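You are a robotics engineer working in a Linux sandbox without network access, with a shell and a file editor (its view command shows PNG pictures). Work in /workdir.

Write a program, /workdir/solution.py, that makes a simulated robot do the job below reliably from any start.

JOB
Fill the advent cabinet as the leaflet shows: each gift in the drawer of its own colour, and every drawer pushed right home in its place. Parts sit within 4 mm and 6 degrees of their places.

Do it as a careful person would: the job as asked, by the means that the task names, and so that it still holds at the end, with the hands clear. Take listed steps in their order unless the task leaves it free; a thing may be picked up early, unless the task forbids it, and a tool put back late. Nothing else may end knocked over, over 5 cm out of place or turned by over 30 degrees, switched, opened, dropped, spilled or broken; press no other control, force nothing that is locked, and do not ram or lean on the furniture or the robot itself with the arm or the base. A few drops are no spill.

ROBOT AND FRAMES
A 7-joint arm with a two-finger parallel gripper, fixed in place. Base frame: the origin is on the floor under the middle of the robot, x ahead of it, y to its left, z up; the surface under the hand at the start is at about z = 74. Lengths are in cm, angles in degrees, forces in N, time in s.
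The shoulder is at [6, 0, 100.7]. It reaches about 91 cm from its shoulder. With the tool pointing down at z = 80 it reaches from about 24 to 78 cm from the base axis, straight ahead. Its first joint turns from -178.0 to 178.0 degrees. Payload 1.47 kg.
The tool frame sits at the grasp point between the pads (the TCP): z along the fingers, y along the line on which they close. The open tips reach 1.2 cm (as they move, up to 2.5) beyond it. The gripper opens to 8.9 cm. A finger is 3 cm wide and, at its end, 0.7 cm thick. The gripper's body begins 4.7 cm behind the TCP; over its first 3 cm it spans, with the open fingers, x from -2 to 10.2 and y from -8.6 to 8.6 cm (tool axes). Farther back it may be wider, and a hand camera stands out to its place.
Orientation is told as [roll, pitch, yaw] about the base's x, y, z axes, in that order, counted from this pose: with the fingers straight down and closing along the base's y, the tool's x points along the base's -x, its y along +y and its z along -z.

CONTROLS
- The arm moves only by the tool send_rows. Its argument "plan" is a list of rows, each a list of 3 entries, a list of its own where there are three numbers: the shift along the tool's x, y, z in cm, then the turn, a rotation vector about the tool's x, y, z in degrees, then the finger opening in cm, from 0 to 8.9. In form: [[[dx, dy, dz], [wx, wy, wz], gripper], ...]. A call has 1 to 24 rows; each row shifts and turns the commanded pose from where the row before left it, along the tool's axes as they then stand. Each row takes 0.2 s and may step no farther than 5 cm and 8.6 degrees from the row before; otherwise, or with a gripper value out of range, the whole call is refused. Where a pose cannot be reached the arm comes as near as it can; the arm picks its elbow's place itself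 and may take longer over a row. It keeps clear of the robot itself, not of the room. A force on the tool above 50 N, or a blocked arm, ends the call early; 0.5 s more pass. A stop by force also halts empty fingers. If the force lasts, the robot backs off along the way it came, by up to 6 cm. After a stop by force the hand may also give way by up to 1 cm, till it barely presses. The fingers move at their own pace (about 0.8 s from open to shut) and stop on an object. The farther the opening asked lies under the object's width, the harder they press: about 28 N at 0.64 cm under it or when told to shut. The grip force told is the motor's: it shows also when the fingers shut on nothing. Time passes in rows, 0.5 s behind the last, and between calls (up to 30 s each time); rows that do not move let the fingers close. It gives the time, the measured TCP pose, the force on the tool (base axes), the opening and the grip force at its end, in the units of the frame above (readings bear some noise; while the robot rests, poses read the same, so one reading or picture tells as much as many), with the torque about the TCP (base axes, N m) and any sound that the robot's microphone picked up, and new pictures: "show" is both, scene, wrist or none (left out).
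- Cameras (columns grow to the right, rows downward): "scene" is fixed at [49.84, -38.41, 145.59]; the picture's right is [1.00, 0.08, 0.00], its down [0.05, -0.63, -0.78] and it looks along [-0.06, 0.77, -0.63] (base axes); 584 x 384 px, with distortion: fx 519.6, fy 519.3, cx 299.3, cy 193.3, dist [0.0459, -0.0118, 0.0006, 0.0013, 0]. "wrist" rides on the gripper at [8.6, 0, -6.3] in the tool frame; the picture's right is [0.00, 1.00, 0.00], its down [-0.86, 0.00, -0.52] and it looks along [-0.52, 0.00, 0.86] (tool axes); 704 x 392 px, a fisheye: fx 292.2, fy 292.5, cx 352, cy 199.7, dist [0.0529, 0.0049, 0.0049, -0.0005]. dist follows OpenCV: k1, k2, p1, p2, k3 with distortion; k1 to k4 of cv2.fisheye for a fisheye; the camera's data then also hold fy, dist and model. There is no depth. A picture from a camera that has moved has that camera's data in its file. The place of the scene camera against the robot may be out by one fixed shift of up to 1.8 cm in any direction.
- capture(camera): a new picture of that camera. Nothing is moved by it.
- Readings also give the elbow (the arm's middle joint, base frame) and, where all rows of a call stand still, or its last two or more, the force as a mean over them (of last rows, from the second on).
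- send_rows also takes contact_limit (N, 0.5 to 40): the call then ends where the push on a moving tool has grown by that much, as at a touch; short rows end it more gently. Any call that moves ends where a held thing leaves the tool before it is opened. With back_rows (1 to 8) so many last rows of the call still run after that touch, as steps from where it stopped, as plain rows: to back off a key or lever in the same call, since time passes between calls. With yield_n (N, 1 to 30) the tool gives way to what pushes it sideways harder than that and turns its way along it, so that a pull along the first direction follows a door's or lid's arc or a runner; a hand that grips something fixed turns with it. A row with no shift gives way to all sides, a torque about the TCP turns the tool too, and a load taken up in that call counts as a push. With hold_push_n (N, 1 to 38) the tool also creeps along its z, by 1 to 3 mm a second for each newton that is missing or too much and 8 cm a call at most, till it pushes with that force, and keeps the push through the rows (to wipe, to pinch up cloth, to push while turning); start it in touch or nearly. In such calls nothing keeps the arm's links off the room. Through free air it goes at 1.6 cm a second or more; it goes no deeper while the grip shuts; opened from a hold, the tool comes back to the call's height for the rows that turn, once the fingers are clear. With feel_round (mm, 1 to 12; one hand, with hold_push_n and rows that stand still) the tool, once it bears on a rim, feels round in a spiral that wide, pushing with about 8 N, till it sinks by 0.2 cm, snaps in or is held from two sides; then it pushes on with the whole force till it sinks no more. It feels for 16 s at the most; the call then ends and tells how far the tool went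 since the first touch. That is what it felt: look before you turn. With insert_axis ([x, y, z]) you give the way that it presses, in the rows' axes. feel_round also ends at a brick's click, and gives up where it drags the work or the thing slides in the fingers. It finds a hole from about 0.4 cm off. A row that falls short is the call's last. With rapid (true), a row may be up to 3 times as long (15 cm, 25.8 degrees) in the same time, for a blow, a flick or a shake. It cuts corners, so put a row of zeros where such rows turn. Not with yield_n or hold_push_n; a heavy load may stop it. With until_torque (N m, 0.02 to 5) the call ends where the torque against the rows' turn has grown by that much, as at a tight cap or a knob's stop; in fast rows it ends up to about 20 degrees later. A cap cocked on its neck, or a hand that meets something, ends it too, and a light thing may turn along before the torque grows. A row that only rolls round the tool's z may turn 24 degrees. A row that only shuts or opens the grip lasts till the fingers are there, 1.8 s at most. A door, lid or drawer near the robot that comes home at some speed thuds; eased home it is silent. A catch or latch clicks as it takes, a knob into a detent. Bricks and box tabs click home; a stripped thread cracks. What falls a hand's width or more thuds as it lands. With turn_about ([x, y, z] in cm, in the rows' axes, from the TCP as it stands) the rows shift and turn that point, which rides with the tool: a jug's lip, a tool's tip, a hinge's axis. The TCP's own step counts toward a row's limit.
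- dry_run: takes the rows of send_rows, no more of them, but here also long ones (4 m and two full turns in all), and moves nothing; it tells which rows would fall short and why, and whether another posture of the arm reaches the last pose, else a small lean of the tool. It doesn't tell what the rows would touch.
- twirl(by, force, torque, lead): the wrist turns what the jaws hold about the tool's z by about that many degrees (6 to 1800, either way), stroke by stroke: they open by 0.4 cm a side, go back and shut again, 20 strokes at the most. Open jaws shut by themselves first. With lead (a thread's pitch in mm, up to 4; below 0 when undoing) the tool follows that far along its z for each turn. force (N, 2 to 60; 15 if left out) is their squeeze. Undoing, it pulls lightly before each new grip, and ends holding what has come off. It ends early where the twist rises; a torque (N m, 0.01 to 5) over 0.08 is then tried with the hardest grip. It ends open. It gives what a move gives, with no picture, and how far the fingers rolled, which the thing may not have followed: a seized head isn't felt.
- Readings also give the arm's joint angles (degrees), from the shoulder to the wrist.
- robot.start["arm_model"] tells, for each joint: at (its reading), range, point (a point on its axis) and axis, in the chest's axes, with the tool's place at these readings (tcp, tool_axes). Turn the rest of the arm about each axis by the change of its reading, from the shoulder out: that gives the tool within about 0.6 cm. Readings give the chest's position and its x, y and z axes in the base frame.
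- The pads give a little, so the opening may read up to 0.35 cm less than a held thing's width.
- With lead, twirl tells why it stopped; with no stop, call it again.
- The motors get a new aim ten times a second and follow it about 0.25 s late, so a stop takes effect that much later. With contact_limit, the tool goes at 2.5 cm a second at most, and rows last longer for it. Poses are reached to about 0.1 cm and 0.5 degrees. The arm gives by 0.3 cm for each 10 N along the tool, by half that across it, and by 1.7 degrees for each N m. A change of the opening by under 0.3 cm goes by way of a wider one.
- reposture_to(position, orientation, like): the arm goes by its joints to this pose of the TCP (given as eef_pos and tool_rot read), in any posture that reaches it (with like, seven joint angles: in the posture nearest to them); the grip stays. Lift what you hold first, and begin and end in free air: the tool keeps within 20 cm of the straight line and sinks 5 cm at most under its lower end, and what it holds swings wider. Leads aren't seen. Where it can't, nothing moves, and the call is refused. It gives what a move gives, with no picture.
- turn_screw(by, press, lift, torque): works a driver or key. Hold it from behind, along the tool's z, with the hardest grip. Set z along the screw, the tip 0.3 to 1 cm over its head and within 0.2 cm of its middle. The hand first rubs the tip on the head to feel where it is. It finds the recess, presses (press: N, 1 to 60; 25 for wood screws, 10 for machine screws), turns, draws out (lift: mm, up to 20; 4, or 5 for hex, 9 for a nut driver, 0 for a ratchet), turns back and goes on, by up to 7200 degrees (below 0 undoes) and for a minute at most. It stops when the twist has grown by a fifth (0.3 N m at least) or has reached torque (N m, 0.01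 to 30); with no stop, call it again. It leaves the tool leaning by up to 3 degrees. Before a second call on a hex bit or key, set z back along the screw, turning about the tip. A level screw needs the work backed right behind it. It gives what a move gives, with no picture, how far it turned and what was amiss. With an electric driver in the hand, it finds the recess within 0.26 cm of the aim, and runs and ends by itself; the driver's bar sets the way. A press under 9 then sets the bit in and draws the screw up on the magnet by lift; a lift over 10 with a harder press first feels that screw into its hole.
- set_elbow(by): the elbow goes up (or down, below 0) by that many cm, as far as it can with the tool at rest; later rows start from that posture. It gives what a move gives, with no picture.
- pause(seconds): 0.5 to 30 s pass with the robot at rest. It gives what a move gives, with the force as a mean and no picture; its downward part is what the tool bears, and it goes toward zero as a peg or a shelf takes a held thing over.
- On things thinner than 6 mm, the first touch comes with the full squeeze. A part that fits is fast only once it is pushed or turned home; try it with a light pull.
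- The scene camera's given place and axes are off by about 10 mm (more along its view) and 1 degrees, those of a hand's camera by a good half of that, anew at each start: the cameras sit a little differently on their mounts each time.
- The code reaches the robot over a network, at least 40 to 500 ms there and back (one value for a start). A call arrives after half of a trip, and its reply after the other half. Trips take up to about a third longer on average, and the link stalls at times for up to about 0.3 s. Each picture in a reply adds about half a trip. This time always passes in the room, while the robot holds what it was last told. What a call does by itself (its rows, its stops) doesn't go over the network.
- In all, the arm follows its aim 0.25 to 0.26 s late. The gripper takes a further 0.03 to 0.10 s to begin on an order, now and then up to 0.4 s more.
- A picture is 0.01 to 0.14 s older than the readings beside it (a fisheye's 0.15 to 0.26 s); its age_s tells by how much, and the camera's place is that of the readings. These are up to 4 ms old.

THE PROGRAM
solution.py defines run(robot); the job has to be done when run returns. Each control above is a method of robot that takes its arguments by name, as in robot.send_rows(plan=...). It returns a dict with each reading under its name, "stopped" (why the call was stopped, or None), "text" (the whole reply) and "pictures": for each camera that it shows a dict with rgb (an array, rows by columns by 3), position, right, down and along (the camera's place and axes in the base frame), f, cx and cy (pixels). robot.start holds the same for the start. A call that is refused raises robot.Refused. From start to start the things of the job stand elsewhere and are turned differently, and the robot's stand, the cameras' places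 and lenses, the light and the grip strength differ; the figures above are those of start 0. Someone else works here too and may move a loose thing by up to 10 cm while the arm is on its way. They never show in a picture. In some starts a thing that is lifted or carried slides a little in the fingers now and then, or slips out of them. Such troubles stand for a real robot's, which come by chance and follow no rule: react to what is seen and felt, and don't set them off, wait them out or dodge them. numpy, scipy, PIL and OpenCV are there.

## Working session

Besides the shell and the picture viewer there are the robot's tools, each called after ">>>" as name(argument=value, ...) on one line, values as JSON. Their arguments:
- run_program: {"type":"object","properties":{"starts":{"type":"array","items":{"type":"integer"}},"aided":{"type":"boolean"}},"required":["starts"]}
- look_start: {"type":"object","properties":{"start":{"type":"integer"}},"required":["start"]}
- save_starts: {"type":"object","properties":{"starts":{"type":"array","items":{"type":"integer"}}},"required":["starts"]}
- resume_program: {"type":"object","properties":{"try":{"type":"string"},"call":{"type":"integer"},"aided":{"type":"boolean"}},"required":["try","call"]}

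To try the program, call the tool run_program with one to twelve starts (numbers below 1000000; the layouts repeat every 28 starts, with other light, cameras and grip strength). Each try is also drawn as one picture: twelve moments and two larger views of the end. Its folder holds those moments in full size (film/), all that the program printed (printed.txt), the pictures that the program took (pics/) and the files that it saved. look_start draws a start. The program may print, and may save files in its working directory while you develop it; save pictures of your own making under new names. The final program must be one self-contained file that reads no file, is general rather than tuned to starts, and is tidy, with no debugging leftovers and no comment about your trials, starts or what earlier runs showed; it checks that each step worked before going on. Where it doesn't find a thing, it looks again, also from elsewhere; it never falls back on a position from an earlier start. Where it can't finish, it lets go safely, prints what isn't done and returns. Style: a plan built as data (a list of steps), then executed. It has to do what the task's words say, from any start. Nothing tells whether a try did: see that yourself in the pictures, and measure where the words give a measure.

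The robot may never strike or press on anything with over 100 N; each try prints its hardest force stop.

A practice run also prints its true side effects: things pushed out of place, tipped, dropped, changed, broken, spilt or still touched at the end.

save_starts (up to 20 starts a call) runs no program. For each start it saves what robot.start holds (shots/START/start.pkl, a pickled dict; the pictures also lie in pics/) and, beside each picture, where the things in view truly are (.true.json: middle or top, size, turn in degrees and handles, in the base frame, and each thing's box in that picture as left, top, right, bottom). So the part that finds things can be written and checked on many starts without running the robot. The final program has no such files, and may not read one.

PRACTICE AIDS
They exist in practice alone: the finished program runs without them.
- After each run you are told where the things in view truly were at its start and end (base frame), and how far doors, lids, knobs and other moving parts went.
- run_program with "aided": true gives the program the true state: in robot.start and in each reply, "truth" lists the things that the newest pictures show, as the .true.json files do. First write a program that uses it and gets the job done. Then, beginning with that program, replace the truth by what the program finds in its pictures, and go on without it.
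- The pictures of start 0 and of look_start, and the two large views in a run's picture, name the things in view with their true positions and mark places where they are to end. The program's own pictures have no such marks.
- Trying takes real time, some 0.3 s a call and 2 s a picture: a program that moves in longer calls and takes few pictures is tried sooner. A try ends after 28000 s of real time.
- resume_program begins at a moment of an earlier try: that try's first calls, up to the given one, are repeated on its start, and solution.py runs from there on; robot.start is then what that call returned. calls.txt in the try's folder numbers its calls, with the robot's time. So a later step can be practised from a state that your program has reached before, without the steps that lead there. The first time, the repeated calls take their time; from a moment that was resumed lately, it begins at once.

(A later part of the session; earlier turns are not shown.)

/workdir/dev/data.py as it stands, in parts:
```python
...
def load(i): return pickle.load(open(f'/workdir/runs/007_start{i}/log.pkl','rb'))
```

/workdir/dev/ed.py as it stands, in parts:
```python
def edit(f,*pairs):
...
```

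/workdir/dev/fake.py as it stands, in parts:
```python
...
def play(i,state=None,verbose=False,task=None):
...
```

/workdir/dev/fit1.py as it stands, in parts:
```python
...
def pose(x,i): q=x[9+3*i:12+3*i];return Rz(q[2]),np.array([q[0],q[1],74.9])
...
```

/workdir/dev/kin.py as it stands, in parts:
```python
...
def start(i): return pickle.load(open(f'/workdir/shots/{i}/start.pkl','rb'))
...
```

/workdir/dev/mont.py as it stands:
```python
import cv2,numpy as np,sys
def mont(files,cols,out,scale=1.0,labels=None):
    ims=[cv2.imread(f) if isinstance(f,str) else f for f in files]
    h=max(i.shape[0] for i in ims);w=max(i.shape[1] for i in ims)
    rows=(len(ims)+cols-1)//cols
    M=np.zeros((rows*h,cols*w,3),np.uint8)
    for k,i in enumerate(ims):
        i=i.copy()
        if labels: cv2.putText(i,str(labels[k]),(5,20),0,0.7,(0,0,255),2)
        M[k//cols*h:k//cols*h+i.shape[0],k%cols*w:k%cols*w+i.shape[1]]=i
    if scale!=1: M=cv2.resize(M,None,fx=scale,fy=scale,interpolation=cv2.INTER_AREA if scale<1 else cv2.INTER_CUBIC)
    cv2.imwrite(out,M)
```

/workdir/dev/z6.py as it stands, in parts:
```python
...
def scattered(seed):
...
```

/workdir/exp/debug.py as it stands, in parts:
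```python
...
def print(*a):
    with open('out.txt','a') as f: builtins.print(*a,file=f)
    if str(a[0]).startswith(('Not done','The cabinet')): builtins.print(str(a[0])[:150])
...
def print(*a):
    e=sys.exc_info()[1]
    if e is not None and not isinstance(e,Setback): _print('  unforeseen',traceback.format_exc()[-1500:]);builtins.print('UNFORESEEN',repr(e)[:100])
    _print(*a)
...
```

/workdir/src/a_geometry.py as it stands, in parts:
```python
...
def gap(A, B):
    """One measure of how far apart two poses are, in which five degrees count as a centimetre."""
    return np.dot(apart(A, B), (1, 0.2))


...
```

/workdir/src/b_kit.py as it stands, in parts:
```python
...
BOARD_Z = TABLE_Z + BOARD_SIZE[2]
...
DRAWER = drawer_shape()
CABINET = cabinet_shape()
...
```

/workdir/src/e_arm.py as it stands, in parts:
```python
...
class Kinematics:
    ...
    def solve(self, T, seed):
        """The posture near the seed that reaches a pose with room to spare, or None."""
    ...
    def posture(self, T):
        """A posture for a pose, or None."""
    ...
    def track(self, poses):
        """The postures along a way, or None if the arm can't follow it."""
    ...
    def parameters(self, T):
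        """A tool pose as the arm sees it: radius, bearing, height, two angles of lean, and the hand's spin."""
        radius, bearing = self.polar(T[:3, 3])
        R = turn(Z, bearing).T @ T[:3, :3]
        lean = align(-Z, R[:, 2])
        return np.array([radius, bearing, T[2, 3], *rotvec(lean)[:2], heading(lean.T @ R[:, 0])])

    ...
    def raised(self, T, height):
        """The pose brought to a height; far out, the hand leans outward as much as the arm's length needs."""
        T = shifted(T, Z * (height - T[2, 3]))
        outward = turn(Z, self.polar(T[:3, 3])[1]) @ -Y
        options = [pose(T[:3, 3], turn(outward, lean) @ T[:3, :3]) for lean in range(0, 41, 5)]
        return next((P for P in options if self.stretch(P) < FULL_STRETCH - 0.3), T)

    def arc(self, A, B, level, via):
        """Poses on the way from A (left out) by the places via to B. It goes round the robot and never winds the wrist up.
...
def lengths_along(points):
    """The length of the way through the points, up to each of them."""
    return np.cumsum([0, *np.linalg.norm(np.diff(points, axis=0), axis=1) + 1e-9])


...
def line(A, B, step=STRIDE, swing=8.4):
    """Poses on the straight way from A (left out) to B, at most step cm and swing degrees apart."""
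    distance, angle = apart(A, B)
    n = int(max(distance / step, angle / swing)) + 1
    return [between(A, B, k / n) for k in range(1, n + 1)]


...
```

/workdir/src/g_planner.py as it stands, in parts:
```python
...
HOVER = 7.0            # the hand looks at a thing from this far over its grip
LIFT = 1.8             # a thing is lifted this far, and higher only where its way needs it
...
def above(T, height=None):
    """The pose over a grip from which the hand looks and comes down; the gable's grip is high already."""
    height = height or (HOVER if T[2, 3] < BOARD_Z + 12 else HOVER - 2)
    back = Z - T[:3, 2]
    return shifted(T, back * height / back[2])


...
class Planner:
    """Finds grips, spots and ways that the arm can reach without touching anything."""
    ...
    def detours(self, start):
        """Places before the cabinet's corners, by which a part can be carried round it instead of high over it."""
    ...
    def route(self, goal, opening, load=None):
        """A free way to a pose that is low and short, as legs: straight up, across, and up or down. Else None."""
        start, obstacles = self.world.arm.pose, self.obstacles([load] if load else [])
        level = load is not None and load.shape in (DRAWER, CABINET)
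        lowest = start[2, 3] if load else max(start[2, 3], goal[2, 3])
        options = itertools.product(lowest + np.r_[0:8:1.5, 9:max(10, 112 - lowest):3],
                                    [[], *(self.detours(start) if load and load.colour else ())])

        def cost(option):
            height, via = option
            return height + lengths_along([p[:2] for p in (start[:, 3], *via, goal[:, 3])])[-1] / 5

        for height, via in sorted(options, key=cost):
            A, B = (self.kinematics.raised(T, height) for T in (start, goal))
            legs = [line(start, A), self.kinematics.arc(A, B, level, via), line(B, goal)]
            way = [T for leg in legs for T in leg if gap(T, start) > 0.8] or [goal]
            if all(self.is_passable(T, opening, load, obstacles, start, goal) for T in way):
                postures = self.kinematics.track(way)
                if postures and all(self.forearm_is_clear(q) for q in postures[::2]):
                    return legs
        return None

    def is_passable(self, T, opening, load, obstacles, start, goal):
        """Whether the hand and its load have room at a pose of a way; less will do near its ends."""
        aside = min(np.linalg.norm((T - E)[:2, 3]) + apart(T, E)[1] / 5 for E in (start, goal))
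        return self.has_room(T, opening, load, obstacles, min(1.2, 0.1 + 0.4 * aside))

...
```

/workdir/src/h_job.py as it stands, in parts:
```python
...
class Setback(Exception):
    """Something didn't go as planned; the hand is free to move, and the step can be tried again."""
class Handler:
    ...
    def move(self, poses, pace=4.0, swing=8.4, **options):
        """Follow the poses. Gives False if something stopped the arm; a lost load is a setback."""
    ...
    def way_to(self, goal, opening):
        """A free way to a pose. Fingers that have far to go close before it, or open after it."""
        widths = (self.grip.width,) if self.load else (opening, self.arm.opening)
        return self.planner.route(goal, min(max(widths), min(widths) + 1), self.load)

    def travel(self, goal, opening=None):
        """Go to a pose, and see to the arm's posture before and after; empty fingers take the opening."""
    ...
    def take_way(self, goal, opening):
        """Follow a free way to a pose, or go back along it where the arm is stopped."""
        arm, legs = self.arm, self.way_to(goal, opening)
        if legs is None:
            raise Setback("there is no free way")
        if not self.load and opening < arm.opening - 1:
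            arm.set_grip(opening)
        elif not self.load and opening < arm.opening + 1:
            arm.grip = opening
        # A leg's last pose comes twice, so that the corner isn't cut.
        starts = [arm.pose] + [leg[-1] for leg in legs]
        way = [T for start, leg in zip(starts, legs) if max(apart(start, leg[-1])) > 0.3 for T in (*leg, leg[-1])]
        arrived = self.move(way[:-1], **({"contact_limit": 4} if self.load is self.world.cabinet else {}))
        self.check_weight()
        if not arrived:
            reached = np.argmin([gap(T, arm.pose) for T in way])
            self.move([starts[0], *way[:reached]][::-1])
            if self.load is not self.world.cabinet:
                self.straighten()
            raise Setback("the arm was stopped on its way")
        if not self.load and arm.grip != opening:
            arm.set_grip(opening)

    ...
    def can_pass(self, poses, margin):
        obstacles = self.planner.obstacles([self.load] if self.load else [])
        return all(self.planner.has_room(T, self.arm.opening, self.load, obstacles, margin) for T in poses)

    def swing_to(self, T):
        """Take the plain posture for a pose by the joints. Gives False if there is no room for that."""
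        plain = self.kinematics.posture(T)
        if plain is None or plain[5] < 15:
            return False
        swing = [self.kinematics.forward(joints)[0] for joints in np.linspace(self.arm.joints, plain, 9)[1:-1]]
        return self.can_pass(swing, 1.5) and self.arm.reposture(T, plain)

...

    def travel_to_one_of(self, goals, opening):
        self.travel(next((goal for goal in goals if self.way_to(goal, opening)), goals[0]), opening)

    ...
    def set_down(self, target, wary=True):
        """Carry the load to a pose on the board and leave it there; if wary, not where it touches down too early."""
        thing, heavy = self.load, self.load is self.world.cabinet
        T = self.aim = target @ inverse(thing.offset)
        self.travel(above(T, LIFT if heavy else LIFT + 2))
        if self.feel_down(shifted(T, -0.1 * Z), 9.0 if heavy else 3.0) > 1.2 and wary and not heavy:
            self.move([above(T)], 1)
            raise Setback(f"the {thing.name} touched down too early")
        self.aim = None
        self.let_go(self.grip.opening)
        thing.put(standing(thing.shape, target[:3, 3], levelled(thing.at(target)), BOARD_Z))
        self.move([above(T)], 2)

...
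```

```bash
cd /workdir; cat src/e_arm.py src/f_world.py; cat dev/z6.py
```

```text
# ---------------------------------------------------------------- the arm

REST_AXES = np.diag([-1.0, 1.0, -1.0])
WRIST_LENGTH, FULL_STRETCH = 24.7, 72.0
MAST = np.array([-10.0, 16.0])   # where the robot's own mast stands
STRIDE = 3.0


def hand(towards, pitch=0.0):
    """Tool axes with the camera on the side of this heading, and the fingers tipped that way by pitch."""
    return turn(Z, towards) @ turn(Y, -pitch) @ np.diag([1.0, -1.0, -1.0])


class Kinematics:
    """The arm's model. Its plain postures have the elbow about upright and the wrist untwisted."""

    AGILITY = np.array([1, 1, 0.3, 1, 1, 1, 1])

    def __init__(self, start):
        model, chest = start["arm_model"], np.array(start["chest position"])
        self.zero = np.array(model["at"])
        self.points, self.axes = np.array(model["point"]) + chest, unit(np.array(model["axis"]))
        self.tool = pose(np.array(model["tcp"]) + chest, np.array(model["tool_axes"]).T)
        self.shoulder = self.points[0]
        self.low, self.high = (np.array(model["range"]) + [10, -10]).T
        self.low[2:], self.high[2:5], self.high[6] = (-45, 31, -140, -30, -173), (45, 173, 140), 173

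    def forward(self, joints):
        """The tool's pose, and a point on each joint's axis with its direction."""
        R, t = np.eye(3), np.zeros(3)
        points, axes = np.empty((7, 3)), np.empty((7, 3))
        for i in range(7):
            points[i], axes[i] = R @ self.points[i] + t, R @ self.axes[i]
            R = R @ turn(self.axes[i], joints[i] - self.zero[i])
            t = points[i] - R @ self.points[i]
        return pose(t, R) @ self.tool, points, axes

    def polar(self, point):
        """The distance and the bearing of a point from the shoulder, seen from above."""
        offset = point[:2] - self.shoulder[:2]
        return np.linalg.norm(offset), heading(offset)

    def cartesian(self, radius, bearing, z):
        return turn(Z, bearing) @ X * radius + [*self.shoulder[:2], z]

    def stretch(self, T):
        """How far the wrist is from the shoulder."""
        return np.linalg.norm(apply(T, (0, 0, -WRIST_LENGTH)) - self.shoulder)

    def solve(self, T, seed):
        """The posture near the seed that reaches a pose with room to spare, or None."""
        joints = np.array(seed, float)
        joints[2] /= 2
        for _ in range(25):
            now, points, axes = self.forward(joints)
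            turn_left = 0.5 * np.cross(now[:3, :3].T, T[:3, :3].T).sum(0)
            error = np.r_[(T[:3, 3] - now[:3, 3]) / 30, turn_left]
            if np.abs(error).max() < 1e-3:
                fits = (joints >= self.low).all() and (joints <= self.high).all() and apart(now, T)[1] < 1
                from_mast = np.linalg.norm(np.linspace(points[3], points[5], 6)[:, :2] - MAST, axis=1)
                return joints if fits and (from_mast > np.linspace(8.5, 12, 6)).all() else None
            J = np.vstack([np.cross(axes, now[:3, 3] - points).T / 30, axes.T]) * self.AGILITY
            step = self.AGILITY * (J.T @ np.linalg.solve(J @ J.T + 1e-4 * np.eye(6), error))
            joints += np.degrees(step) * min(1, 0.6 / np.abs(step).max())
        return None

    def posture(self, T):
        """A posture for a pose, or None."""
        if self.stretch(T) > FULL_STRETCH:
            return None
        radius, bearing = self.polar(apply(T, (0, 0, -WRIST_LENGTH)))
        shoulder, elbow = np.interp(radius, [20, 50, 72], [-30, 20, 65]), np.interp(radius, [20, 50, 72], [155, 105, 45])
        bend = turn(Y, shoulder + elbow).T @ turn(Z, bearing).T @ T[:3, 2]
        flexion = angle_between(bend, Z)
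        roll, spin = np.clip(heading(bend), -100, 100) * min(1, flexion / 25), self.parameters(T)[5]
        return self.solve(T, [bearing, shoulder, 0, elbow, roll, max(10, flexion), -spin - roll / 2])

    def track(self, poses):
        """The postures along a way, or None if the arm can't follow it."""
        postures = [self.posture(poses[0])]
        for T in poses[1:]:
            if postures[-1] is None:
                break
            postures.append(self.solve(T, postures[-1]))
        return None if postures[-1] is None else postures

    def parameters(self, T):
        """A tool pose as the arm sees it: radius, bearing, height, two angles of lean, and the hand's spin."""
        radius, bearing = self.polar(T[:3, 3])
        R = turn(Z, bearing).T @ T[:3, :3]
        lean = align(-Z, R[:, 2])
        return np.array([radius, bearing, T[2, 3], *rotvec(lean)[:2], heading(lean.T @ R[:, 0])])

    def from_parameters(self, radius, bearing, z, roll, pitch, spin):
        return pose(self.cartesian(radius, bearing, z), turn(Z, bearing) @ from_rotvec((roll, pitch, 0)) @ hand(spin))

    def raised(self, T, height):
        """The pose brought to a height; far out, the hand leans outward as much as the arm's length needs."""
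        T = shifted(T, Z * (height - T[2, 3]))
        outward = turn(Z, self.polar(T[:3, 3])[1]) @ -Y
        options = [pose(T[:3, 3], turn(outward, lean) @ T[:3, :3]) for lean in range(0, 41, 5)]
        return next((P for P in options if self.stretch(P) < FULL_STRETCH - 0.3), T)

    def arc(self, A, B, level, via):
        """Poses on the way from A (left out) by the places via to B. It goes round the robot and never winds the wrist up.

        The hand's lean keeps to the arm, or with level it spins along with the hand, so that a load doesn't tip.
        """
        a, b = self.parameters(A), self.parameters(B)
        marks = np.array([a[:2], *map(self.polar, via), b[:2]])
        along = lengths_along(marks * (1, np.radians(marks[:, 0].max())))
        angle = abs(b[1] + b[5] - a[1] - a[5]) + np.linalg.norm((b - a)[3:5]) * (0.3 if level else 1)
        way = np.linspace(a, b, int(max(along[-1] / STRIDE, angle / 7.5)) + 2)
        way[:, :2] = np.transpose([np.interp(np.linspace(0, along[-1], len(way)), along, m) for m in marks.T])
        if level:
            leans = np.linspace(*[turn(Z, -p[5])[:2, :2] @ p[3:5] for p in (a, b)], len(way))
            way[:, 3:5] = [turn(Z, p[5])[:2, :2] @ lean for p, lean in zip(way, leans)]
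        return [self.from_parameters(*p) for p in way[1:]]


def lengths_along(points):
    """The length of the way through the points, up to each of them."""
    return np.cumsum([0, *np.linalg.norm(np.diff(points, axis=0), axis=1) + 1e-9])


def between(A, B, share):
    return pose(A[:3, 3] + (B[:3, 3] - A[:3, 3]) * share, A[:3, :3] @ from_rotvec(rotvec(A[:3, :3].T @ B[:3, :3]) * share))


def line(A, B, step=STRIDE, swing=8.4):
    """Poses on the straight way from A (left out) to B, at most step cm and swing degrees apart."""
    distance, angle = apart(A, B)
    n = int(max(distance / step, angle / swing)) + 1
    return [between(A, B, k / n) for k in range(1, n + 1)]


class Arm:
    """Sends moves to the robot and keeps its last readings."""

    def __init__(self, robot):
        self.robot, self.grip = robot, WIDE_OPEN
        self.note(robot.start)

    def note(self, reading):
        turned = Rotation.from_euler("xyz", reading["tool_rot"], degrees=True).as_matrix()
        self.reading, self.opening, self.joints = reading, reading["opening"], np.array(reading["joint angles"])
        self.pose = pose(reading["eef_pos"], turned @ REST_AXES)

    def send(self, rows, **options):
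        """Gives True if all rows ran."""
        for first in range(0, len(rows), 24):
            self.note(self.robot.send_rows(plan=rows[first:first + 24], **options))
            if self.reading["stopped"] or any(key.startswith("out of reach") for key in self.reading):
                return False
        return True

    def rest(self, rows=1, **options):
        return self.send([[[0, 0, 0], [0, 0, 0], self.grip]] * rows, **options)

        self.grip = float(np.clip(opening, 0, WIDE_OPEN))
        self.rest(2)

    def follow(self, poses, pace=4.0, swing=8.4, **options):
        """Go through the poses, at most pace cm and swing degrees in a row."""
        rows, now = [], self.pose
        for target in poses:
            for T in line(now, target, pace, swing):
                step = inverse(now) @ T
                rows.append([step[:3, 3].tolist(), rotvec(step[:3, :3]).tolist(), self.grip])
                now = T
        return self.send(rows, **options)

    def settle(self, T, within):
        """Take out an error that is left at a pose."""
        distance, angle = apart(self.pose, T)
        if distance > within or angle > 8 * within:
            self.follow([T], 0.5)

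    def lift_elbow(self):
        """Bring the elbow up where it has sunk to one side; the hand stays where it is."""
        if 27 < abs(self.joints[2]) < 80:
            self.note(self.robot.set_elbow(by=10))

    def reposture(self, T, joints):
        """Go to a pose by the joints. Gives False if the robot won't."""
        angles = Rotation.from_matrix(T[:3, :3] @ REST_AXES).as_euler("xyz", degrees=True)
        try:
            self.note(self.robot.reposture_to(position=T[:3, 3].tolist(), orientation=angles.tolist(), like=joints.tolist()))
        except self.robot.Refused:
            return False
        return True

# ---------------------------------------------------------------- what is where

class World:
    """The things on the table, as far as the pictures have shown them. A thing without a pose is missing."""

    def __init__(self, arm):
        self.arm, self.camera = arm, Camera()
        self.table = Thing("table", TABLE, T=pose(Z * TABLE_Z))
        self.board, self.leaflet = Thing("board", BOARD), Thing("leaflet", LEAFLET)
        self.cabinet = Thing("cabinet", CABINET)
        self.drawers = {c: Thing(f"{c} drawer", DRAWER, c) for c, _, _, _ in LEAFLET_STEPS}
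        self.gifts = {c: Thing(f"{c} gift", shape, c) for c, shape, _, _ in LEAFLET_STEPS}
        self.parts = [*self.drawers.values(), *self.gifts.values()]
        self.things = [self.board, self.cabinet, self.leaflet, *self.parts]

    def known(self):
        """The things found, but for the board that lies under them."""
        return [t for t in self.things[1:] if t.pose is not None]

    def besides(self, thing):
        """The things found, but for this one and what it holds."""
        return [t for t in self.known() if t is not thing and t.holder is not thing and not t.is_packed]

    def missing(self):
        return [t for t in self.things if t.offset is None]

    def loose(self):
        return [t for t in self.parts if t.holder is None and t.pose is not None]

    def picture(self):
        self.arm.rest(show="wrist")
        return View(self.arm.reading["pictures"]["wrist"], self.camera, self.arm.pose, self.arm.opening)

    def calibrate(self, things, views, reaches):
        """Learn the camera's place from things that are known to stand flat."""
        fit(things, views, self.known(), reaches, [FLAT] * len(things), self.camera)
        for view in views:
            view.mask_fingers()

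    def find(self, thing, views):
        """Search the views for a thing; it gets a pose only if they show it well."""
        others = self.besides(thing)
        if thing is self.board:
            poses = likely_poses(BOARD, views, [], TABLE_Z, range(0, 180, 3), 1)
            score, T = best_fit(thing, poses, views, [], FLAT)
            found = score > 0.25
        elif thing is self.leaflet:
            facing = heading(self.board.place) - 90 + np.arange(-60, 61, 3)
            poses = likely_poses(LEAFLET, views, [t for t in others if t is self.cabinet], TABLE_Z, facing, 3)
            score, T = best_fit(thing, poses, views, others, FLAT)
            found = score > 0.4
        elif thing is self.cabinet:
            poses = likely_poses(CABINET, views, [], BOARD_Z, range(0, 360, 3), 2)
            poses += [T @ pose(Y * (PLINTH[1] - 2 * PLINTH_LIP), turn(Z, 180)) for T in poses]
            score, T = best_fit(thing, poses, views, others, ANY_WAY)
            found = score > 0.68
        else:
            return self.find_part(thing, views)
        thing.pose = T if found else None
        return found

    def find_part(self, part, views):
        """Work out how a loose part lies: where its colour shows best or, on less evidence, where it was."""
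        others, options = self.besides(part), []
        blob, fill = find_blob(part, views, others)
        places = [blob] if fill > (0.4 if part.shape is DRAWER else 0.08) else []
        if part.pose is not None and not (places and np.linalg.norm(blob - part.place[:2]) < 0.5):
            places.append(part.place)
        for place in places:
            guess = part.at(pose((*place[:2], BOARD_Z + 1)))
            remoteness = {v: np.linalg.norm(v.eye - guess.place) / (overlap(guess, [v], others).seen + 1e-3) for v in views}
            best = sorted(views, key=remoteness.get)[:4]
            score, T = find_rest(part, place, best, others, self.board)
            is_new = part.pose is None or np.linalg.norm(T[:3, 3] - part.place) > 2.5
            boxed = any(t.shape is DRAWER and DRAWER.hull.distance(apply(inverse(t.pose), T[:3, 3])) < -0.5 for t in others)
            # A patch of its colour beyond the table's edge can pass for the part, and vanishes as the hand comes near.
            mirage = is_new and sum(np.linalg.norm(T[:3, 3] - lost) < 2.5 for lost in part.lost_at) > 1
            shows = score > 0.4 + 0.1 * is_new and overlap(part.at(T), best, others).seen > 0.5 + 0.25 * is_new
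            if shows and not boxed and not mirage:
                options.append((score - 0.1 * is_new, T, best))
        if options:
            _, T, best = max(options, key=lambda o: o[0])
            orient = {DRAWER: orient_drawer, REEL: orient_gift, PARCEL: orient_gift}.get(part.shape)
            part.put(orient(part.at(T), best, others, part.pose) if orient else T)
        return bool(options)

    def review(self, view):
        """Search a view for the parts that it doesn't show as expected; those that aren't in it are missing."""
        for part in self.loose():
            if np.linalg.norm(part.place - view.eye) < 45 and not part.is_base_up:
                cover, _, _, seen = overlap(part, [view], self.besides(part))
                if seen > 0.8 and cover < (0.5 if part.shape is DRAWER else 0.25):
                    if not self.find(part, [view]) and cover < 0.15:
                        part.lose()

    def follow_cabinet(self, view):
        """Correct the cabinet's place from a near view; it is missing if the view doesn't show it there.

        It may have been pushed back a little, as a whole or at one end.
        """
        cabinet, before, options = self.cabinet, self.cabinet.pose, []
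        for back, angle in ((0, 0), (0.5, 3), (0.5, -3), (0.7, 0)):
            cabinet.pose = before @ pose(Y * back, turn(Z, angle))
            fit([cabinet], [view], self.known(), [14, 8, 5, 3, 3], [FLAT])
            options.append((edge_support(cabinet, [view], self.known(), tolerance=2), cabinet.pose))
            if options[-1][0] > 0.77:
                break
        support, cabinet.pose = max(options, key=lambda o: o[0])
        if support < 0.55:
            cabinet.lose()

    def follow_load(self, load, view):
        """Find how a held part sits in the fingers. Gives how far it has slid, and by what angle it has turned."""
        before, closing, others = load.pose, self.arm.pose[:3, 1], self.besides(load)
        ray = unit(load.place - view.eye)
        twists = [[*closing, 0, 0, 0], [*np.cross(closing, ray), 0, 0, 0]]
        if load.shape is DRAWER:
            twists += [[*ray, 0, 0, 0], [0, 0, 0, *closing]]

        def fitted(sunk):
            part = load.at(shifted(before, -Z * sunk))
            fit([part], [view], others, [16, 10], [np.transpose(twists[:2])])
            fit([part], [view], others, [8, 5, 3, 3], [np.transpose(twists)])
            if apart(part.pose, before)[1] < 6:
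                # Seen from above, so small a turn can't be told from rounded edges.
                part.pose = pose(part.place, before[:3, :3])
                fit([part], [view], others, [4, 3], [np.transpose(twists[:3])])
            return likeness(part, [view], others) + 0.03 * (sunk == 0), part.pose

        load.pose = max(map(fitted, (0, 1, 2) if load.shape is DRAWER else (0,)), key=lambda o: o[0])[1]
        return np.linalg.norm(np.cross(load.place - before[:3, 3], closing)), apart(load.pose, before)[1]

    def follow_gift(self, colour, view):
        """Find a gift in its drawer. Gives False if the view doesn't show it upright there."""
        gift, drawer = self.gifts[colour], self.drawers[colour]
        T, score = find_seat(gift, drawer, view)
        stands = score > 0.65 and top_mark(gift.shape, drawer.pose @ T @ pose(Z * gift.shape.high[2]), view) >= 0
        if stands:
            gift.put(drawer.pose @ T, drawer)
        return stands

    def follow_drawer(self, drawer, home, view):
        """Find how far out of its cell a drawer stands. Gives False if the view doesn't show it there."""
        along, others = np.r_[self.cabinet.pose[:3, 1], 0, 0, 0][:, None], self.besides(drawer)
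        options = [drawer.at(self.cabinet.pose @ home @ pose(-Y * out)) for out in (0, 0.6, 1.2, 1.8)]
        for option in options:
            fit([option], [view], others, [14, 8, 4, 3], [along])
        best = max(options, key=lambda option: likeness(option, [view], others))
        is_there = overlap(best, [view], others).cover > 0.5
        if is_there:
            drawer.put(best.pose, self.cabinet)
        return is_there


from fake import *
def scattered(seed):
    i=seed%28;S=pickle.load(open(f'/workdir/dev/state{i}.pkl','rb'));rng=np.random.default_rng(seed)
    N={n:Thing(n,SHAPES[n],n.split()[0] if ' ' in n else None,T) for n,T in S.items()}
    for n,t in N.items():
        if ' ' not in n: continue
        old=t.pose;R0_=levelled(t)
        for _ in range(30):
            p=old[:3,3]+np.r_[rng.uniform(-4,4,2),0];m=board_margin(N['board'],p);r=np.hypot(p[0]-6,p[1])
            t.put(standing(t.shape,p,turn(Z,rng.uniform(0,360))@R0_,BOARD_Z if m>0 else TABLE_Z))
            if -t.shape.radius<m<0 and (t.shape is DRAWER or m>-.6 or rng.random()<.5): lean_on(N['board'],t)
            if 27<r<82 and not any(is_near(t,o,.6 if o.colour else 1.5 if o.name=='cabinet' else 6) for o in N.values() if o is not t and o.name!='board'): break
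        else: t.put(old)
    return {n:t.pose for n,t in N.items()}
if __name__=='__main__':
    for s in eval(sys.argv[1]): print('seed',s,end=' ');play(s%28,scattered(s))
```

```bash
cd /workdir; sed -n 305,395p src/h_job.py; cat dev/fake.py | head -120
```

```text
    def carry(self, thing, choose):
        """Make the move that choose() gives."""
        move, _ = self.reach_for(thing, choose)
        self.pick(thing, move.grip)
        self.set_down(move.target)

    def relocate(self, part, keep_clear=(), waiting=()):
        """Move a part to a handier spot; whatever keeps the hand from it goes first, but not what waits for it."""
        if self.planner.relocation(part, keep_clear) is None:
            things, hands = self.planner.in_the_way(part, waiting)
            if not things:
                self.look_again(part)
            for other in things:
                if other is self.world.cabinet:
                    self.move_cabinet([*waiting, part])
                elif other.colour:
                    self.relocate(other, [*keep_clear, *hands], [*waiting, part])
        self.carry(part, lambda: self.planner.relocation(part, keep_clear))

    def make_ready(self, part):
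        for _ in range(6):
            self.locate(part)
            if self.planner.is_ready(part, self.planner.obstacles([part])):
                return
            self.relocate(part)
        raise Setback(f"the {part.name} won't stand where it can be used")

    def move_cabinet(self, stuck):
        """Lift the cabinet by its gable and stand it on the board, facing the robot and clear of the stuck parts."""
        cabinet = self.world.cabinet
        move, crowd = self.planner.cabinet_move(stuck)
        if move is None:
            raise Setback("there is no spot for the cabinet")
        room = Thing("room", CABINET_ROOM, T=move.target)
        for part in crowd:
            self.relocate(part, [room], stuck)
        self.carry(cabinet, lambda: move)
        self.see_cabinet()

    def see_cabinet(self):
        """Look at the cabinet's front from a little way off."""
        cabinet = self.world.cabinet
        self.travel_to_one_of([cabinet.pose @ pose((0, -back, z), hand(90, pitch))
                               for back, z, pitch in ((9, 19, 45), (8, 19, 30), (6, 20, 15))], WIDE_OPEN)
        self.world.follow_cabinet(self.look())
        if cabinet.pose is None:
            raise Setback("the cabinet is no longer where it was")

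    def put_load_down(self):
        """Leave what is held at a free spot, the same way up."""
        load, planner = self.load, self.planner
        grip = self.grip._replace(pose=inverse(load.offset))
        if load is self.world.cabinet:
            move, _ = planner.cabinet_move(self.world.loose(), grip)
        else:
            move = (planner.move_to_spot(load, upward_axis(load), planner.is_ready, held_by=grip)
                    or planner.move_to_spot(load, upward_axis(load), anywhere, held_by=grip))
        if move is None:
            raise Setback(f"there is no spot for the {load.name}")
        self.set_down(move.target, wary=False)

    def regroup(self):
        """After a setback: put down what is held, look round the hand's place, and find what is missing."""
        world = self.world
        if world.board.pose is None:
            return
        if self.aim is not None:
            self.planner.failures.append(self.aim)
            self.aim = None
        if self.load:
            view = world.picture()
            world.review(view)
            if self.load.shape is DRAWER:
                world.follow_load(self.load, view)
            self.put_load_down()
        for view in self.views_from(self.lookouts_over(self.arm.pose[:3, 3])[:1]):
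            world.review(view)
            for part in world.missing():
                if part.colour:
                    world.find(part, [view])
        self.search()

    def withdraw(self):
        """Let go of anything still held, on whatever lies below, and lift the hand clear."""
        if self.load:
            self.load.put(self.load.pose, self.arm)
            self.arm.follow([shifted(self.arm.pose, Z * (TABLE_Z - self.load.bottom))], 0.4, contact_limit=8)
            self.let_go(self.arm.opening + 1)
            self.arm.follow([above(self.arm.pose)], 2)
        self.arm.follow([above(self.arm.pose, max(2, 98 - self.arm.pose[2, 3]))], 0.5, contact_limit=8)
"""Kinematic stand-in: the world model is the truth; tests reach, grips, routes and the plan's logic."""
from lib import *
import traceback
class Fake:
    class Refused(Exception): pass
    def __init__(s,i):
        s.start=pickle.load(open(f'/workdir/shots/{i}/start.pkl','rb'));s.K=Kinematics(s.start);s.T=toolof(s.start);s.q=np.array(s.start['joint angles'],float)
        s.op=8.9;s.t=0;s.calls=0;s.pics=0;s.job=None;s.worst=[];s.H=Counter()
    def reading(s,stopped=None):
        s.calls+=1;s.t+=0.8
        return {'t':s.t,'eef_pos':s.T[:3,3],'tool_rot':Rotation.from_matrix(s.T[:3,:3]@R0).as_euler('xyz',degrees=True),'opening':s.op,'joint angles':s.q.copy(),'stopped':stopped,'wrist_force':[0,0,-6 if s.job and s.job.load is s.job.world.cabinet else 0]}
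    def ik(s):
        q=s.K.solve(s.T,s.q)
        if q is None: q=s.K.posture(s.T)
        if q is None: s.worst.append(s.K.parameters(s.T).round())
        else: s.q=q
    def send_rows(s,plan,show=None,contact_limit=None,hold_push_n=None):
        assert 1<=len(plan)<=24
        for d,w,g in plan:
            assert np.linalg.norm(d)<=5 and np.linalg.norm(w)<=8.6
            if s.job and s.job.load and s.job.load.colour:
                L=s.job.load;s.H[min(3,int((L.bottom-BOARD_Z)//5))]+=1;s.H['edge']+=board_margin(s.job.world.board,L.place)<3
            s.T=s.T@pose(d,from_rotvec(w));s.t+=max(.2,np.linalg.norm(d)/2.5 if contact_limit else 0);s.ik()
        if g==0: s.op=s.job.width
        else: s.op=g
        return s.reading()
    def set_elbow(s,by): return s.reading()
    def reposture_to(s,position,orientation,like):
        s.q=np.array(like);s.T=pose(position,Rotation.from_euler('xyz',orientation,degrees=True).as_matrix()@R0);s.t+=1.5;s.rep=getattr(s,'rep',0)+1;return s.reading()
def play(i,state=None,verbose=False,task=None):
    R=Fake(i);S=state or pickle.load(open(f'/workdir/dev/state{i}.pkl','rb'));picks=[];ev=[]
    class J(Job):
        def __init__(s,r):
            super().__init__(r);r.job=s;w=s.world
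            def pic(): r.pics+=1;s.arm.rest();return None
            w.picture=pic;w.review=lambda v:None;w.find=lambda t,v:t.pose is not None;w.calibrate=lambda*a:None
            w.follow_cabinet=lambda v:None;w.follow_load=lambda l,v:(0,0);w.follow_drawer=lambda d,h,v:True;w.follow_gift=lambda c,v:w.gifts[c].is_packed
        def pick(s,t,g):
            s.width=g.width;picks.append(t.name)
            if verbose: print('   pick',t.name,s.kinematics.parameters(t.pose@g.pose).round(),'t %.0f'%R.t)
            super().pick(t,g)
        def travel(s,goal,opening=None):
            try: super().travel(goal,opening)
            except Setback:
                K=s.kinematics;P=s.planner;ob=P.obstacles([s.load] if s.load else []);op=s.grip.width if s.load else opening
                m='      noway %s -> %s load %s post %s touch %s %s'%(K.parameters(s.arm.pose).round(),K.parameters(goal).round(),s.load and s.load.name,K.posture(goal),[t.name for t in P.touched([P.hand_at(goal,max(op,s.arm.opening))],ob,.1)],[f.name for f in traceback.extract_stack()[-4:-1]])
                if not said: print(m);said.append(m)
                raise
        def reach_for(s,t,choose):
            try: return super().reach_for(t,choose)
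            except Setback as e:
                if not said and 'gripped' in str(e):
                    P=s.planner;said.append(1)
                    print('      nogrip',t.name,np.round(s.kinematics.polar(t.place)),'z %.1f tilt %.0f margin %.1f'%(t.place[2],t.tilt,board_margin(s.world.board,t.place)),'leaf',apply(inverse(s.world.leaflet.pose),t.place),'cab',apply(inverse(s.world.cabinet.pose),t.place),[len(list(P.usable_grips(t,loose_grips(t),ob))) for ob in ([],[s.world.leaflet],[s.world.cabinet],None)])
                raise
    said=[]
    def survey(s):
        f=s.lookout(*LOOKOUTS[0]);s.arm.reposture(f,s.kinematics.posture(f))
        for v in s.views_from(LOOKOUTS): pass
        for t in s.world.things: t.pose=S[t.name]
    G=globals();import lib
    oj,os_=lib.Job,lib.Job.survey;lib.Job.survey=survey
    lib.Job=J;lib.print=lambda m:(ev.append(m),verbose and print(m))
    t0=time.process_time()
    try:
        if task: return task(J(R),picks,R)
        lib.run(R)
    except Exception: traceback.print_exc()
    finally: lib.Job=oj;oj.survey=os_
    extra=Counter(picks);extra.subtract({n:1 for n in SHAPES if ' ' in n})
    print(i,ev[-1][:150],'| t %.0f calls %d pics %d rep %d cpu %.0f'%(R.t,R.calls,R.pics,getattr(R,'rep',0),time.process_time()-t0),'H',[int(R.H[k]) for k in (0,1,2,3,'edge')],'short',len(R.worst),R.worst[:1],'extra',sum(v for v in extra.values() if v>0),dict(Counter(e.strip() for e in ev if e[0]==' ')),flush=True)
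    return R
if __name__=='__main__':
    for i in eval(sys.argv[1]): play(i,verbose=len(sys.argv)>2)
```

```bash
cd /workdir/dev; cat lib.py | head -30; OMP_NUM_THREADS=1 timeout 500 python -u z6.py '[30]' | cut -c1-400
```

```text
import glob,pickle,sys,time
exec(''.join(open(f).read() for f in sorted(glob.glob('/workdir/src/*.py'),key=lambda f:f.replace('_','!'))))
from mont import mont
R0=np.diag([-1.,1.,-1.])
def toolof(r): return pose(r['eef_pos'],Rotation.from_euler('xyz',r['tool_rot'],degrees=True).as_matrix()@R0)
SS=[0,1,3,4,5,6,7,8,9,10,11,12]
def load(i):
    d=pickle.load(open(f'/workdir/runs/007_start{i}/log.pkl','rb'));cam=Camera()
    V=[View(l['pic'],cam,toolof(l),8.9) for l in d['log']]
    return cam,V,d['truth'],[l['tag'] for l in d['log']]
def load2(run='005'):
    L=pickle.load(open(f'/workdir/runs/{run}_start2/log.pkl','rb'));cam=Camera()
    return cam,[View(l['pictures']['wrist'],cam,toolof(l),l['opening']) for l in L],{t['name']:t for l in L for t in l['truth']}
def true_thing(t):
    n=t['name'];R=turn(Z,t['yaw']);c=np.array(t['centre'])
    if 'drawer' in n: return Thing(n,DRAWER,n.split()[0],pose(c+R@Y*KNOB_LENGTH/2,R))
    if n=='advent cabinet': return Thing(n,CABINET,None,pose(c+R@[0,-3.8,-8.55],R))
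    if 'board' in n: return Thing(n,BOARD,None,pose([c[0],c[1],74],R))
    for k,s in dict(reel=REEL,pot=POT,cube=CUBE,parcel=PARCEL).items():
        if k in n: return Thing(n,s,n.split()[0],pose(c,R))
def overlay(view,things,centre=None,r=None,sc=2,others=(),pts=None):
    im=np.clip(view.rgb[:,:,::-1]*255,0,255).astype(np.uint8);im[(view.clear<0.5)]//=2
    x0=y0=0
    if centre is not None:
        u=view.project(np.array(centre,float));rx,ry=r if isinstance(r,tuple) else (r,r);x0,y0=int(u[0]-rx),int(u[1]-ry)
        im=cv2.warpAffine(im,np.array([[1.,0,-x0],[0,1,-y0]]),(2*rx,2*ry))
    im=cv2.resize(im,None,fx=sc,fy=sc,interpolation=cv2.INTER_CUBIC)
    def dot(P,col):
        for u in view.project(P): cv2.circle(im,(int((u[0]-x0+.5)*sc),int((u[1]-y0+.5)*sc)),1,col,-1)
    for t in things:
seed 30       noway [ 51.  61.  80.  16. -42.  20.] -> [ 48.  68.  82. -45.  -5. -83.] load yellow gift post [ 85.79  23.33  -0.57 118.95 -52.15  61.23 136.64] touch [] ['relocate', 'carry', 'set_down']
2 The cabinet is filled. | t 927 calls 449 pics 90 rep 1 cpu 18 H [929, 188, 8, 0, 166] short 0 [] extra 10 {'there is no free way': 5}
```

```bash
cd /workdir/dev; cat ed.py; cat > /tmp/e1.py <<'EOF'
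import sys; sys.path.insert(0,'/workdir/dev')
from ed import edit
edit('g_planner.py',
'''        level = load is not None and load.shape in (DRAWER, CABINET)
        lowest = start[2, 3] if load else max(start[2, 3], goal[2, 3])
        options = itertools.product(lowest + np.r_[0:8:1.5, 9:max(10, 112 - lowest):3],
                                    [[], *(self.detours(start) if load and load.colour else ())])

        def cost(option):
            height, via = option
            return height + lengths_along([p[:2] for p in (start[:, 3], *via, goal[:, 3])])[-1] / 5

        for height, via in sorted(options, key=cost):
''',
'''        lowest = start[2, 3] if load else max(start[2, 3], goal[2, 3])
        options = itertools.product(lowest + np.r_[0:8:1.5, 9:max(10, 112 - lowest):3],
                                    [[], *(self.detours(start) if load and load.colour else ())],
                                    [True] if load and load.shape in (DRAWER, CABINET) else [False, True])

        def cost(option):
            height, via, level = option
            return height + lengths_along([p[:2] for p in (start[:, 3], *via, goal[:, 3])])[-1] / 5 + 6 * level

        for height, via, level in sorted(options, key=cost):
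''')
EOF
python /tmp/e1.py; OMP_NUM_THREADS=1 timeout 500 python -u z6.py '[30]' | cut -c1-400
```

```text
def edit(f,*pairs):
    p='/workdir/src/'+f if '/' not in f else f
    s=open(p).read()
    for a,b in zip(pairs[::2],pairs[1::2]):
        if isinstance(a,tuple):
            assert s.count(a[0])==1,(f,a[0],s.count(a[0]))
            i=s.index(a[0]);j=s.index(a[1],i+1) if a[1] else len(s);s=s[:i]+b+s[j:]
        else:
            assert s.count(a)==1,(f,a,s.count(a));s=s.replace(a,b)
    open(p,'w').write(s)
seed 30       noway [ 51.  61.  80.  16. -42.  20.] -> [ 48.  68.  82. -45.  -5. -83.] load yellow gift post [ 85.79  23.33  -0.57 118.95 -52.15  61.23 136.64] touch [] ['relocate', 'carry', 'set_down']
2 The cabinet is filled. | t 927 calls 449 pics 90 rep 1 cpu 23 H [929, 188, 8, 0, 166] short 0 [] extra 10 {'there is no free way': 5}
```

```bash
cd /workdir/dev; cat > /tmp/d1.py <<'EOF'
import sys; sys.path.insert(0,'/workdir/dev')
from z6 import *
import lib
orig=lib.Planner.route
n=[0]
def route(self,goal,opening,load=None):
    r=orig(self,goal,opening,load)
    if r is None and load and n[0]<2:
        n[0]+=1
        start, obstacles = self.world.arm.pose, self.obstacles([load] if load else [])
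        K=self.kinematics
        print('start',K.parameters(start).round(),K.posture(start).round(),'goal',K.parameters(goal).round(),K.posture(goal).round())
        for h in start[2,3]+np.array([0,3,6,9,15]):
            for level in (False,True):
                A, B = (K.raised(T, h) for T in (start, goal))
                legs = [line(start, A), K.arc(A, B, level, []), line(B, goal)]
                way = [T for leg in legs for T in leg if gap(T, start) > 0.8] or [goal]
                ps=''.join('.' if self.is_passable(T, opening, load, obstacles, start, goal) else 'x' for T in way)
                q=K.posture(way[0]);s='';last=None
                for T in way:
                    q2=K.solve(T,q) if q is not None else None
                    s+='.' if q2 is not None else 'x'
                    if q2 is not None: q=q2
                    elif last is None: last=(q.round() if q is not None else None,K.parameters(T).round())
                print(round(h),level,ps,s,last)
    return r
lib.Planner.route=route
play(30%28,scattered(30))
EOF
OMP_NUM_THREADS=1 timeout 500 python -u /tmp/d1.py | cut -c1-250
```

```text
start [ 51.  61.  80.  16. -42.  20.] [  59.   16.    0.  133.  129.   19. -146.] goal [ 48.  68.  82. -45.  -5. -83.] [ 86.  23.  -1. 119. -52.  61. 137.]
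80 False ........xxxxxx.......... .....xxxxxxxxxxxxxxxxxxx (array([  68.,   19.,    0.,  125.,  137.,   -2., -129.]), array([ 50.,  62.,  80.,  -0., -32.,  -7.]))
80 True ................. xxxxxxxxxxxxxxxxx (None, array([ 51.,  61.,  80.,  11., -44.,  14.]))
83 False ...xx..................... ..........xxxxxxxxxxxxxxxx (array([107.,  14., -36., 144.,  33.,  -4.,  -7.]), array([ 50.,  63.,  83.,  -8., -28., -20.]))
83 True ..xxx.............. ...xxxxxxxxxxxxxxxx (array([  63.,   12.,   -0.,  133.,  136.,   13., -146.]), array([ 51.,  61.,  83.,   6., -45.,   7.]))
86 False .x.xxxxxx................... ............................ None
86 True .x.xxx............... ....xxxxxxxxxxxxxxxxx (array([  64.,    7.,    0.,  134.,  127.,   10., -136.]), array([ 51.,  61.,  86.,   6., -45.,   7.]))
89 False .x............................ .............................. None
89 True .x..................... ......xxxxxxxxxxxxxxxxx (array([  67.,    4.,    0.,  132.,  134.,    2., -135.]), array([ 50.,  62.,  89.,   1., -45.,   1.]))
95 False .x................................ .................................. None
95 True .x......................... ............xxxxxxxxxxxxxxx (array([ 82.,   4.,   2., 131., 105., -28., -77.]), array([ 50.,  64.,  95., -19., -41., -25.]))
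      noway [ 51.  61.  80.  16. -42.  20.] -> [ 48.  68.  82. -45.  -5. -83.] load yellow gift post [ 85.79  23.33  -0.57 118.95 -52.15  61.23 136.64] touch [] ['relocate', 'carry', 'set_down']
start [ 51.  61.  80.  16. -42.  20.] [  59.   16.    0.  133.  129.   19. -146.] goal [ 58.  81.  82. -45.  -6. -83.] [ 96.  37.  -0.  97. -50.  65. 128.]
80 False .xxxxxxxxxxx.......... ..........xxxxxxxxxxxx (array([  82.,   35.,    2.,  102.,  137.,  -28., -103.]), array([ 55.,  71.,  80., -16., -23., -34.]))
80 True ..x............ xxxxxxxxxxxxxxx (None, array([ 52.,  62.,  80.,  10., -44.,  13.]))
83 False ..xxxxxxxx.............. ........................ None
83 True ..xxxxxx......... ...xxxxxxxxxxxxxx (array([  64.,   13.,    0.,  131.,  138.,   12., -146.]), array([ 52.,  63.,  83.,   4., -45.,   6.]))
86 False .x.xxxxxxxxxx............. .......................... None
86 True .x.xxxxxx.......... ....xxxxxxxxxxxxxxx (array([  65.,    9.,    0.,  132.,  129.,    9., -136.]), array([ 52.,  63.,  86.,   4., -45.,   6.]))
89 False .x.......................... ............................ None
89 True .x................... ......xxxxxxxxxxxxxxx (array([  69.,    7.,   -0.,  128.,  139.,    0., -139.]), array([ 52.,  65.,  89.,  -1., -45.,  -2.]))
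95 False .x.............................. ................................ None
95 True .x....................... .........xxxxxxxxxxxxxxxx (array([ 45.,  -3.,  27., 146.,  35.,  -9., -27.]), array([ 53.,  66.,  95.,  -7., -44.,  -9.]))
2 The cabinet is filled. | t 927 calls 449 pics 90 rep 1 cpu 24 H [929, 188, 8, 0, 166] short 0 [] extra 10 {'there is no free way': 5}
```

```bash
cd /workdir/dev; cat > /tmp/e1.py <<'EOF'
import sys; sys.path.insert(0,'/workdir/dev')
from ed import edit
edit('g_planner.py',
'''        lowest = start[2, 3] if load else max(start[2, 3], goal[2, 3])
        options = itertools.product(lowest + np.r_[0:8:1.5, 9:max(10, 112 - lowest):3],
                                    [[], *(self.detours(start) if load and load.colour else ())],
                                    [True] if load and load.shape in (DRAWER, CABINET) else [False, True])

        def cost(option):
            height, via, level = option
            return height + lengths_along([p[:2] for p in (start[:, 3], *via, goal[:, 3])])[-1] / 5 + 6 * level

        for height, via, level in sorted(options, key=cost):
''',
'''        level = load is not None and load.shape in (DRAWER, CABINET)
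        lowest = start[2, 3] if load else max(start[2, 3], goal[2, 3])
        options = itertools.product(lowest + np.r_[0:8:1.5, 9:max(10, 112 - lowest):3],
                                    [[], *(self.detours(start) if load and load.colour else ())])

        def cost(option):
            height, via = option
            return height + lengths_along([p[:2] for p in (start[:, 3], *via, goal[:, 3])])[-1] / 5

        for height, via in sorted(options, key=cost):
''')
edit('h_job.py',
'''        arm, legs = self.arm, self.way_to(goal, opening)
        if legs is None:
            raise Setback("there is no free way")
''',
'''        arm, legs = self.arm, self.way_to(goal, opening)
        if legs is None and self.back_out():
            legs = self.way_to(goal, opening)
        if legs is None:
            raise Setback("there is no free way")
''',
'''    def swing_to(self, T):
''',
'''    def back_out(self):
        """Draw the hand back the way it comes to a grip: leaning, it may have no room to rise straight."""
        way = line(self.arm.pose, above(self.arm.pose, HOVER - LIFT), 2)
        is_low = self.arm.pose[2, 3] < BOARD_Z + HOVER
        return is_low and self.kinematics.track(way) and self.can_pass(way, 0.1) and self.move(way)

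    def swing_to(self, T):
''',
'''        self.travel(above(T, LIFT if heavy else LIFT + 2))
''',
'''        self.travel_to_one_of([above(T, LIFT if heavy else LIFT + 2), above(T)])
''',
'''    def travel_to_one_of(self, goals, opening):
''','''    def travel_to_one_of(self, goals, opening=None):
''')
EOF
python /tmp/e1.py; OMP_NUM_THREADS=1 timeout 500 python -u z6.py '[30]' | cut -c1-400
```

```text
seed 30 2 The cabinet is filled. | t 918 calls 442 pics 84 rep 1 cpu 17 H [885, 225, 8, 0, 162] short 0 [] extra 10 {}
```

```bash
cd /workdir/dev; (OMP_NUM_THREADS=1 timeout 560 python -u fake.py 'range(28)' > /tmp/f1.txt 2>&1 &) ; OMP_NUM_THREADS=1 timeout 560 python -u z6.py 'range(28,58)' > /tmp/f2.txt 2>&1; cut -c1-200 /tmp/f1.txt | sed 's/The cabinet is filled/OK/; s/calls.*short/short/' ; cut -c1-250 /tmp/f2.txt | sed 's/The cabinet is filled/OK/; s/calls.*short/short/'
```

```text
0 OK. | t 968 short 0 [] extra 11 {}
1 OK. | t 888 short 0 [] extra 7 {}
2 OK. | t 876 short 0 [] extra 8 {}
3 OK. | t 974 short 0 [] extra 13 {}
4 OK. | t 845 short 0 [] extra 8 {}
5 OK. | t 867 short 0 [] extra 8 {}
6 OK. | t 989 short 0 [] extra 12 {}
7 OK. | t 902 short 0 [] extra 8 {}
8 OK. | t 915 short 0 [] extra 9 {}
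9 OK. | t 820 short 0 [] extra 6 {}
10 OK. | t 868 short 0 [] extra 8 {}
11 OK. | t 907 short 0 [] extra 11 {}
12 OK. | t 1011 short 0 [] extra 14 {}
13 OK. | t 960 short 0 [] extra 12 {}
14 OK. | t 883 short 0 [] extra 8 {}
15 OK. | t 901 short 0 [] extra 10 {}
16 OK. | t 1041 short 0 [] extra 15 {}
17 OK. | t 918 short 0 [] extra 10 {}
18 OK. | t 922 short 0 [] extra 8 {}
19 OK. | t 898 short 0 [] extra 9 {}
20 OK. | t 922 short 0 [] extra 10 {}
21 OK. | t 907 short 0 [] extra 10 {}
22 OK. | t 911 short 0 [] extra 9 {}
23 OK. | t 966 short 0 [] extra 11 {}
24 OK. | t 987 short 0 [] extra 12 {}
25 OK. | t 873 short 0 [] extra 8 {}
26 OK. | t 848 short 0 [] extra 8 {}
27 OK. | t 842 short 0 [] extra 8 {}
seed 28 0 OK. | t 938 short 0 [] extra 8 {}
seed 29 1 OK. | t 915 short 0 [] extra 8 {}
seed 30 2 OK. | t 918 short 0 [] extra 10 {}
seed 31 3 OK. | t 942 short 0 [] extra 10 {}
seed 32 4 OK. | t 891 short 0 [] extra 9 {}
seed 33 5 OK. | t 880 short 0 [] extra 9 {}
seed 34 6 OK. | t 996 short 0 [] extra 11 {}
seed 35 7 OK. | t 939 short 0 [] extra 9 {}
seed 36 8 OK. | t 880 short 0 [] extra 8 {}
seed 37 9 OK. | t 805 short 0 [] extra 6 {}
seed 38 10 OK. | t 883 short 0 [] extra 8 {}
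seed 39 11 OK. | t 955 short 0 [] extra 11 {}
seed 40 12 OK. | t 899 short 0 [] extra 10 {}
seed 41 13 OK. | t 983 short 0 [] extra 13 {}
seed 42 14 OK. | t 866 short 0 [] extra 7 {}
seed 43 15 OK. | t 978 short 0 [] extra 12 {}
seed 44 16 OK. | t 1011 short 0 [] extra 12 {}
seed 45 17 OK. | t 986 short 0 [] extra 13 {}
seed 46 18 OK. | t 1011 short 0 [] extra 12 {}
seed 47 19 OK. | t 893 short 0 [] extra 9 {}
seed 48 20 OK. | t 987 short 0 [] extra 11 {}
seed 49 21 OK. | t 901 short 0 [] extra 10 {}
seed 50 22 OK. | t 911 short 0 [] extra 9 {}
seed 51 23 OK. | t 995 short 0 [] extra 13 {}
seed 52 24 OK. | t 921 short 0 [] extra 9 {}
seed 53 25 OK. | t 853 short 0 [] extra 7 {}
seed 54 26 OK. | t 957 short 0 [] extra 10 {}
seed 55 27 OK. | t 857 short 0 [] extra 8 {}
seed 56 0 OK. | t 987 short 0 [] extra 12 {}
seed 57 1 OK. | t 950 short 0 [] extra 10 {}
```

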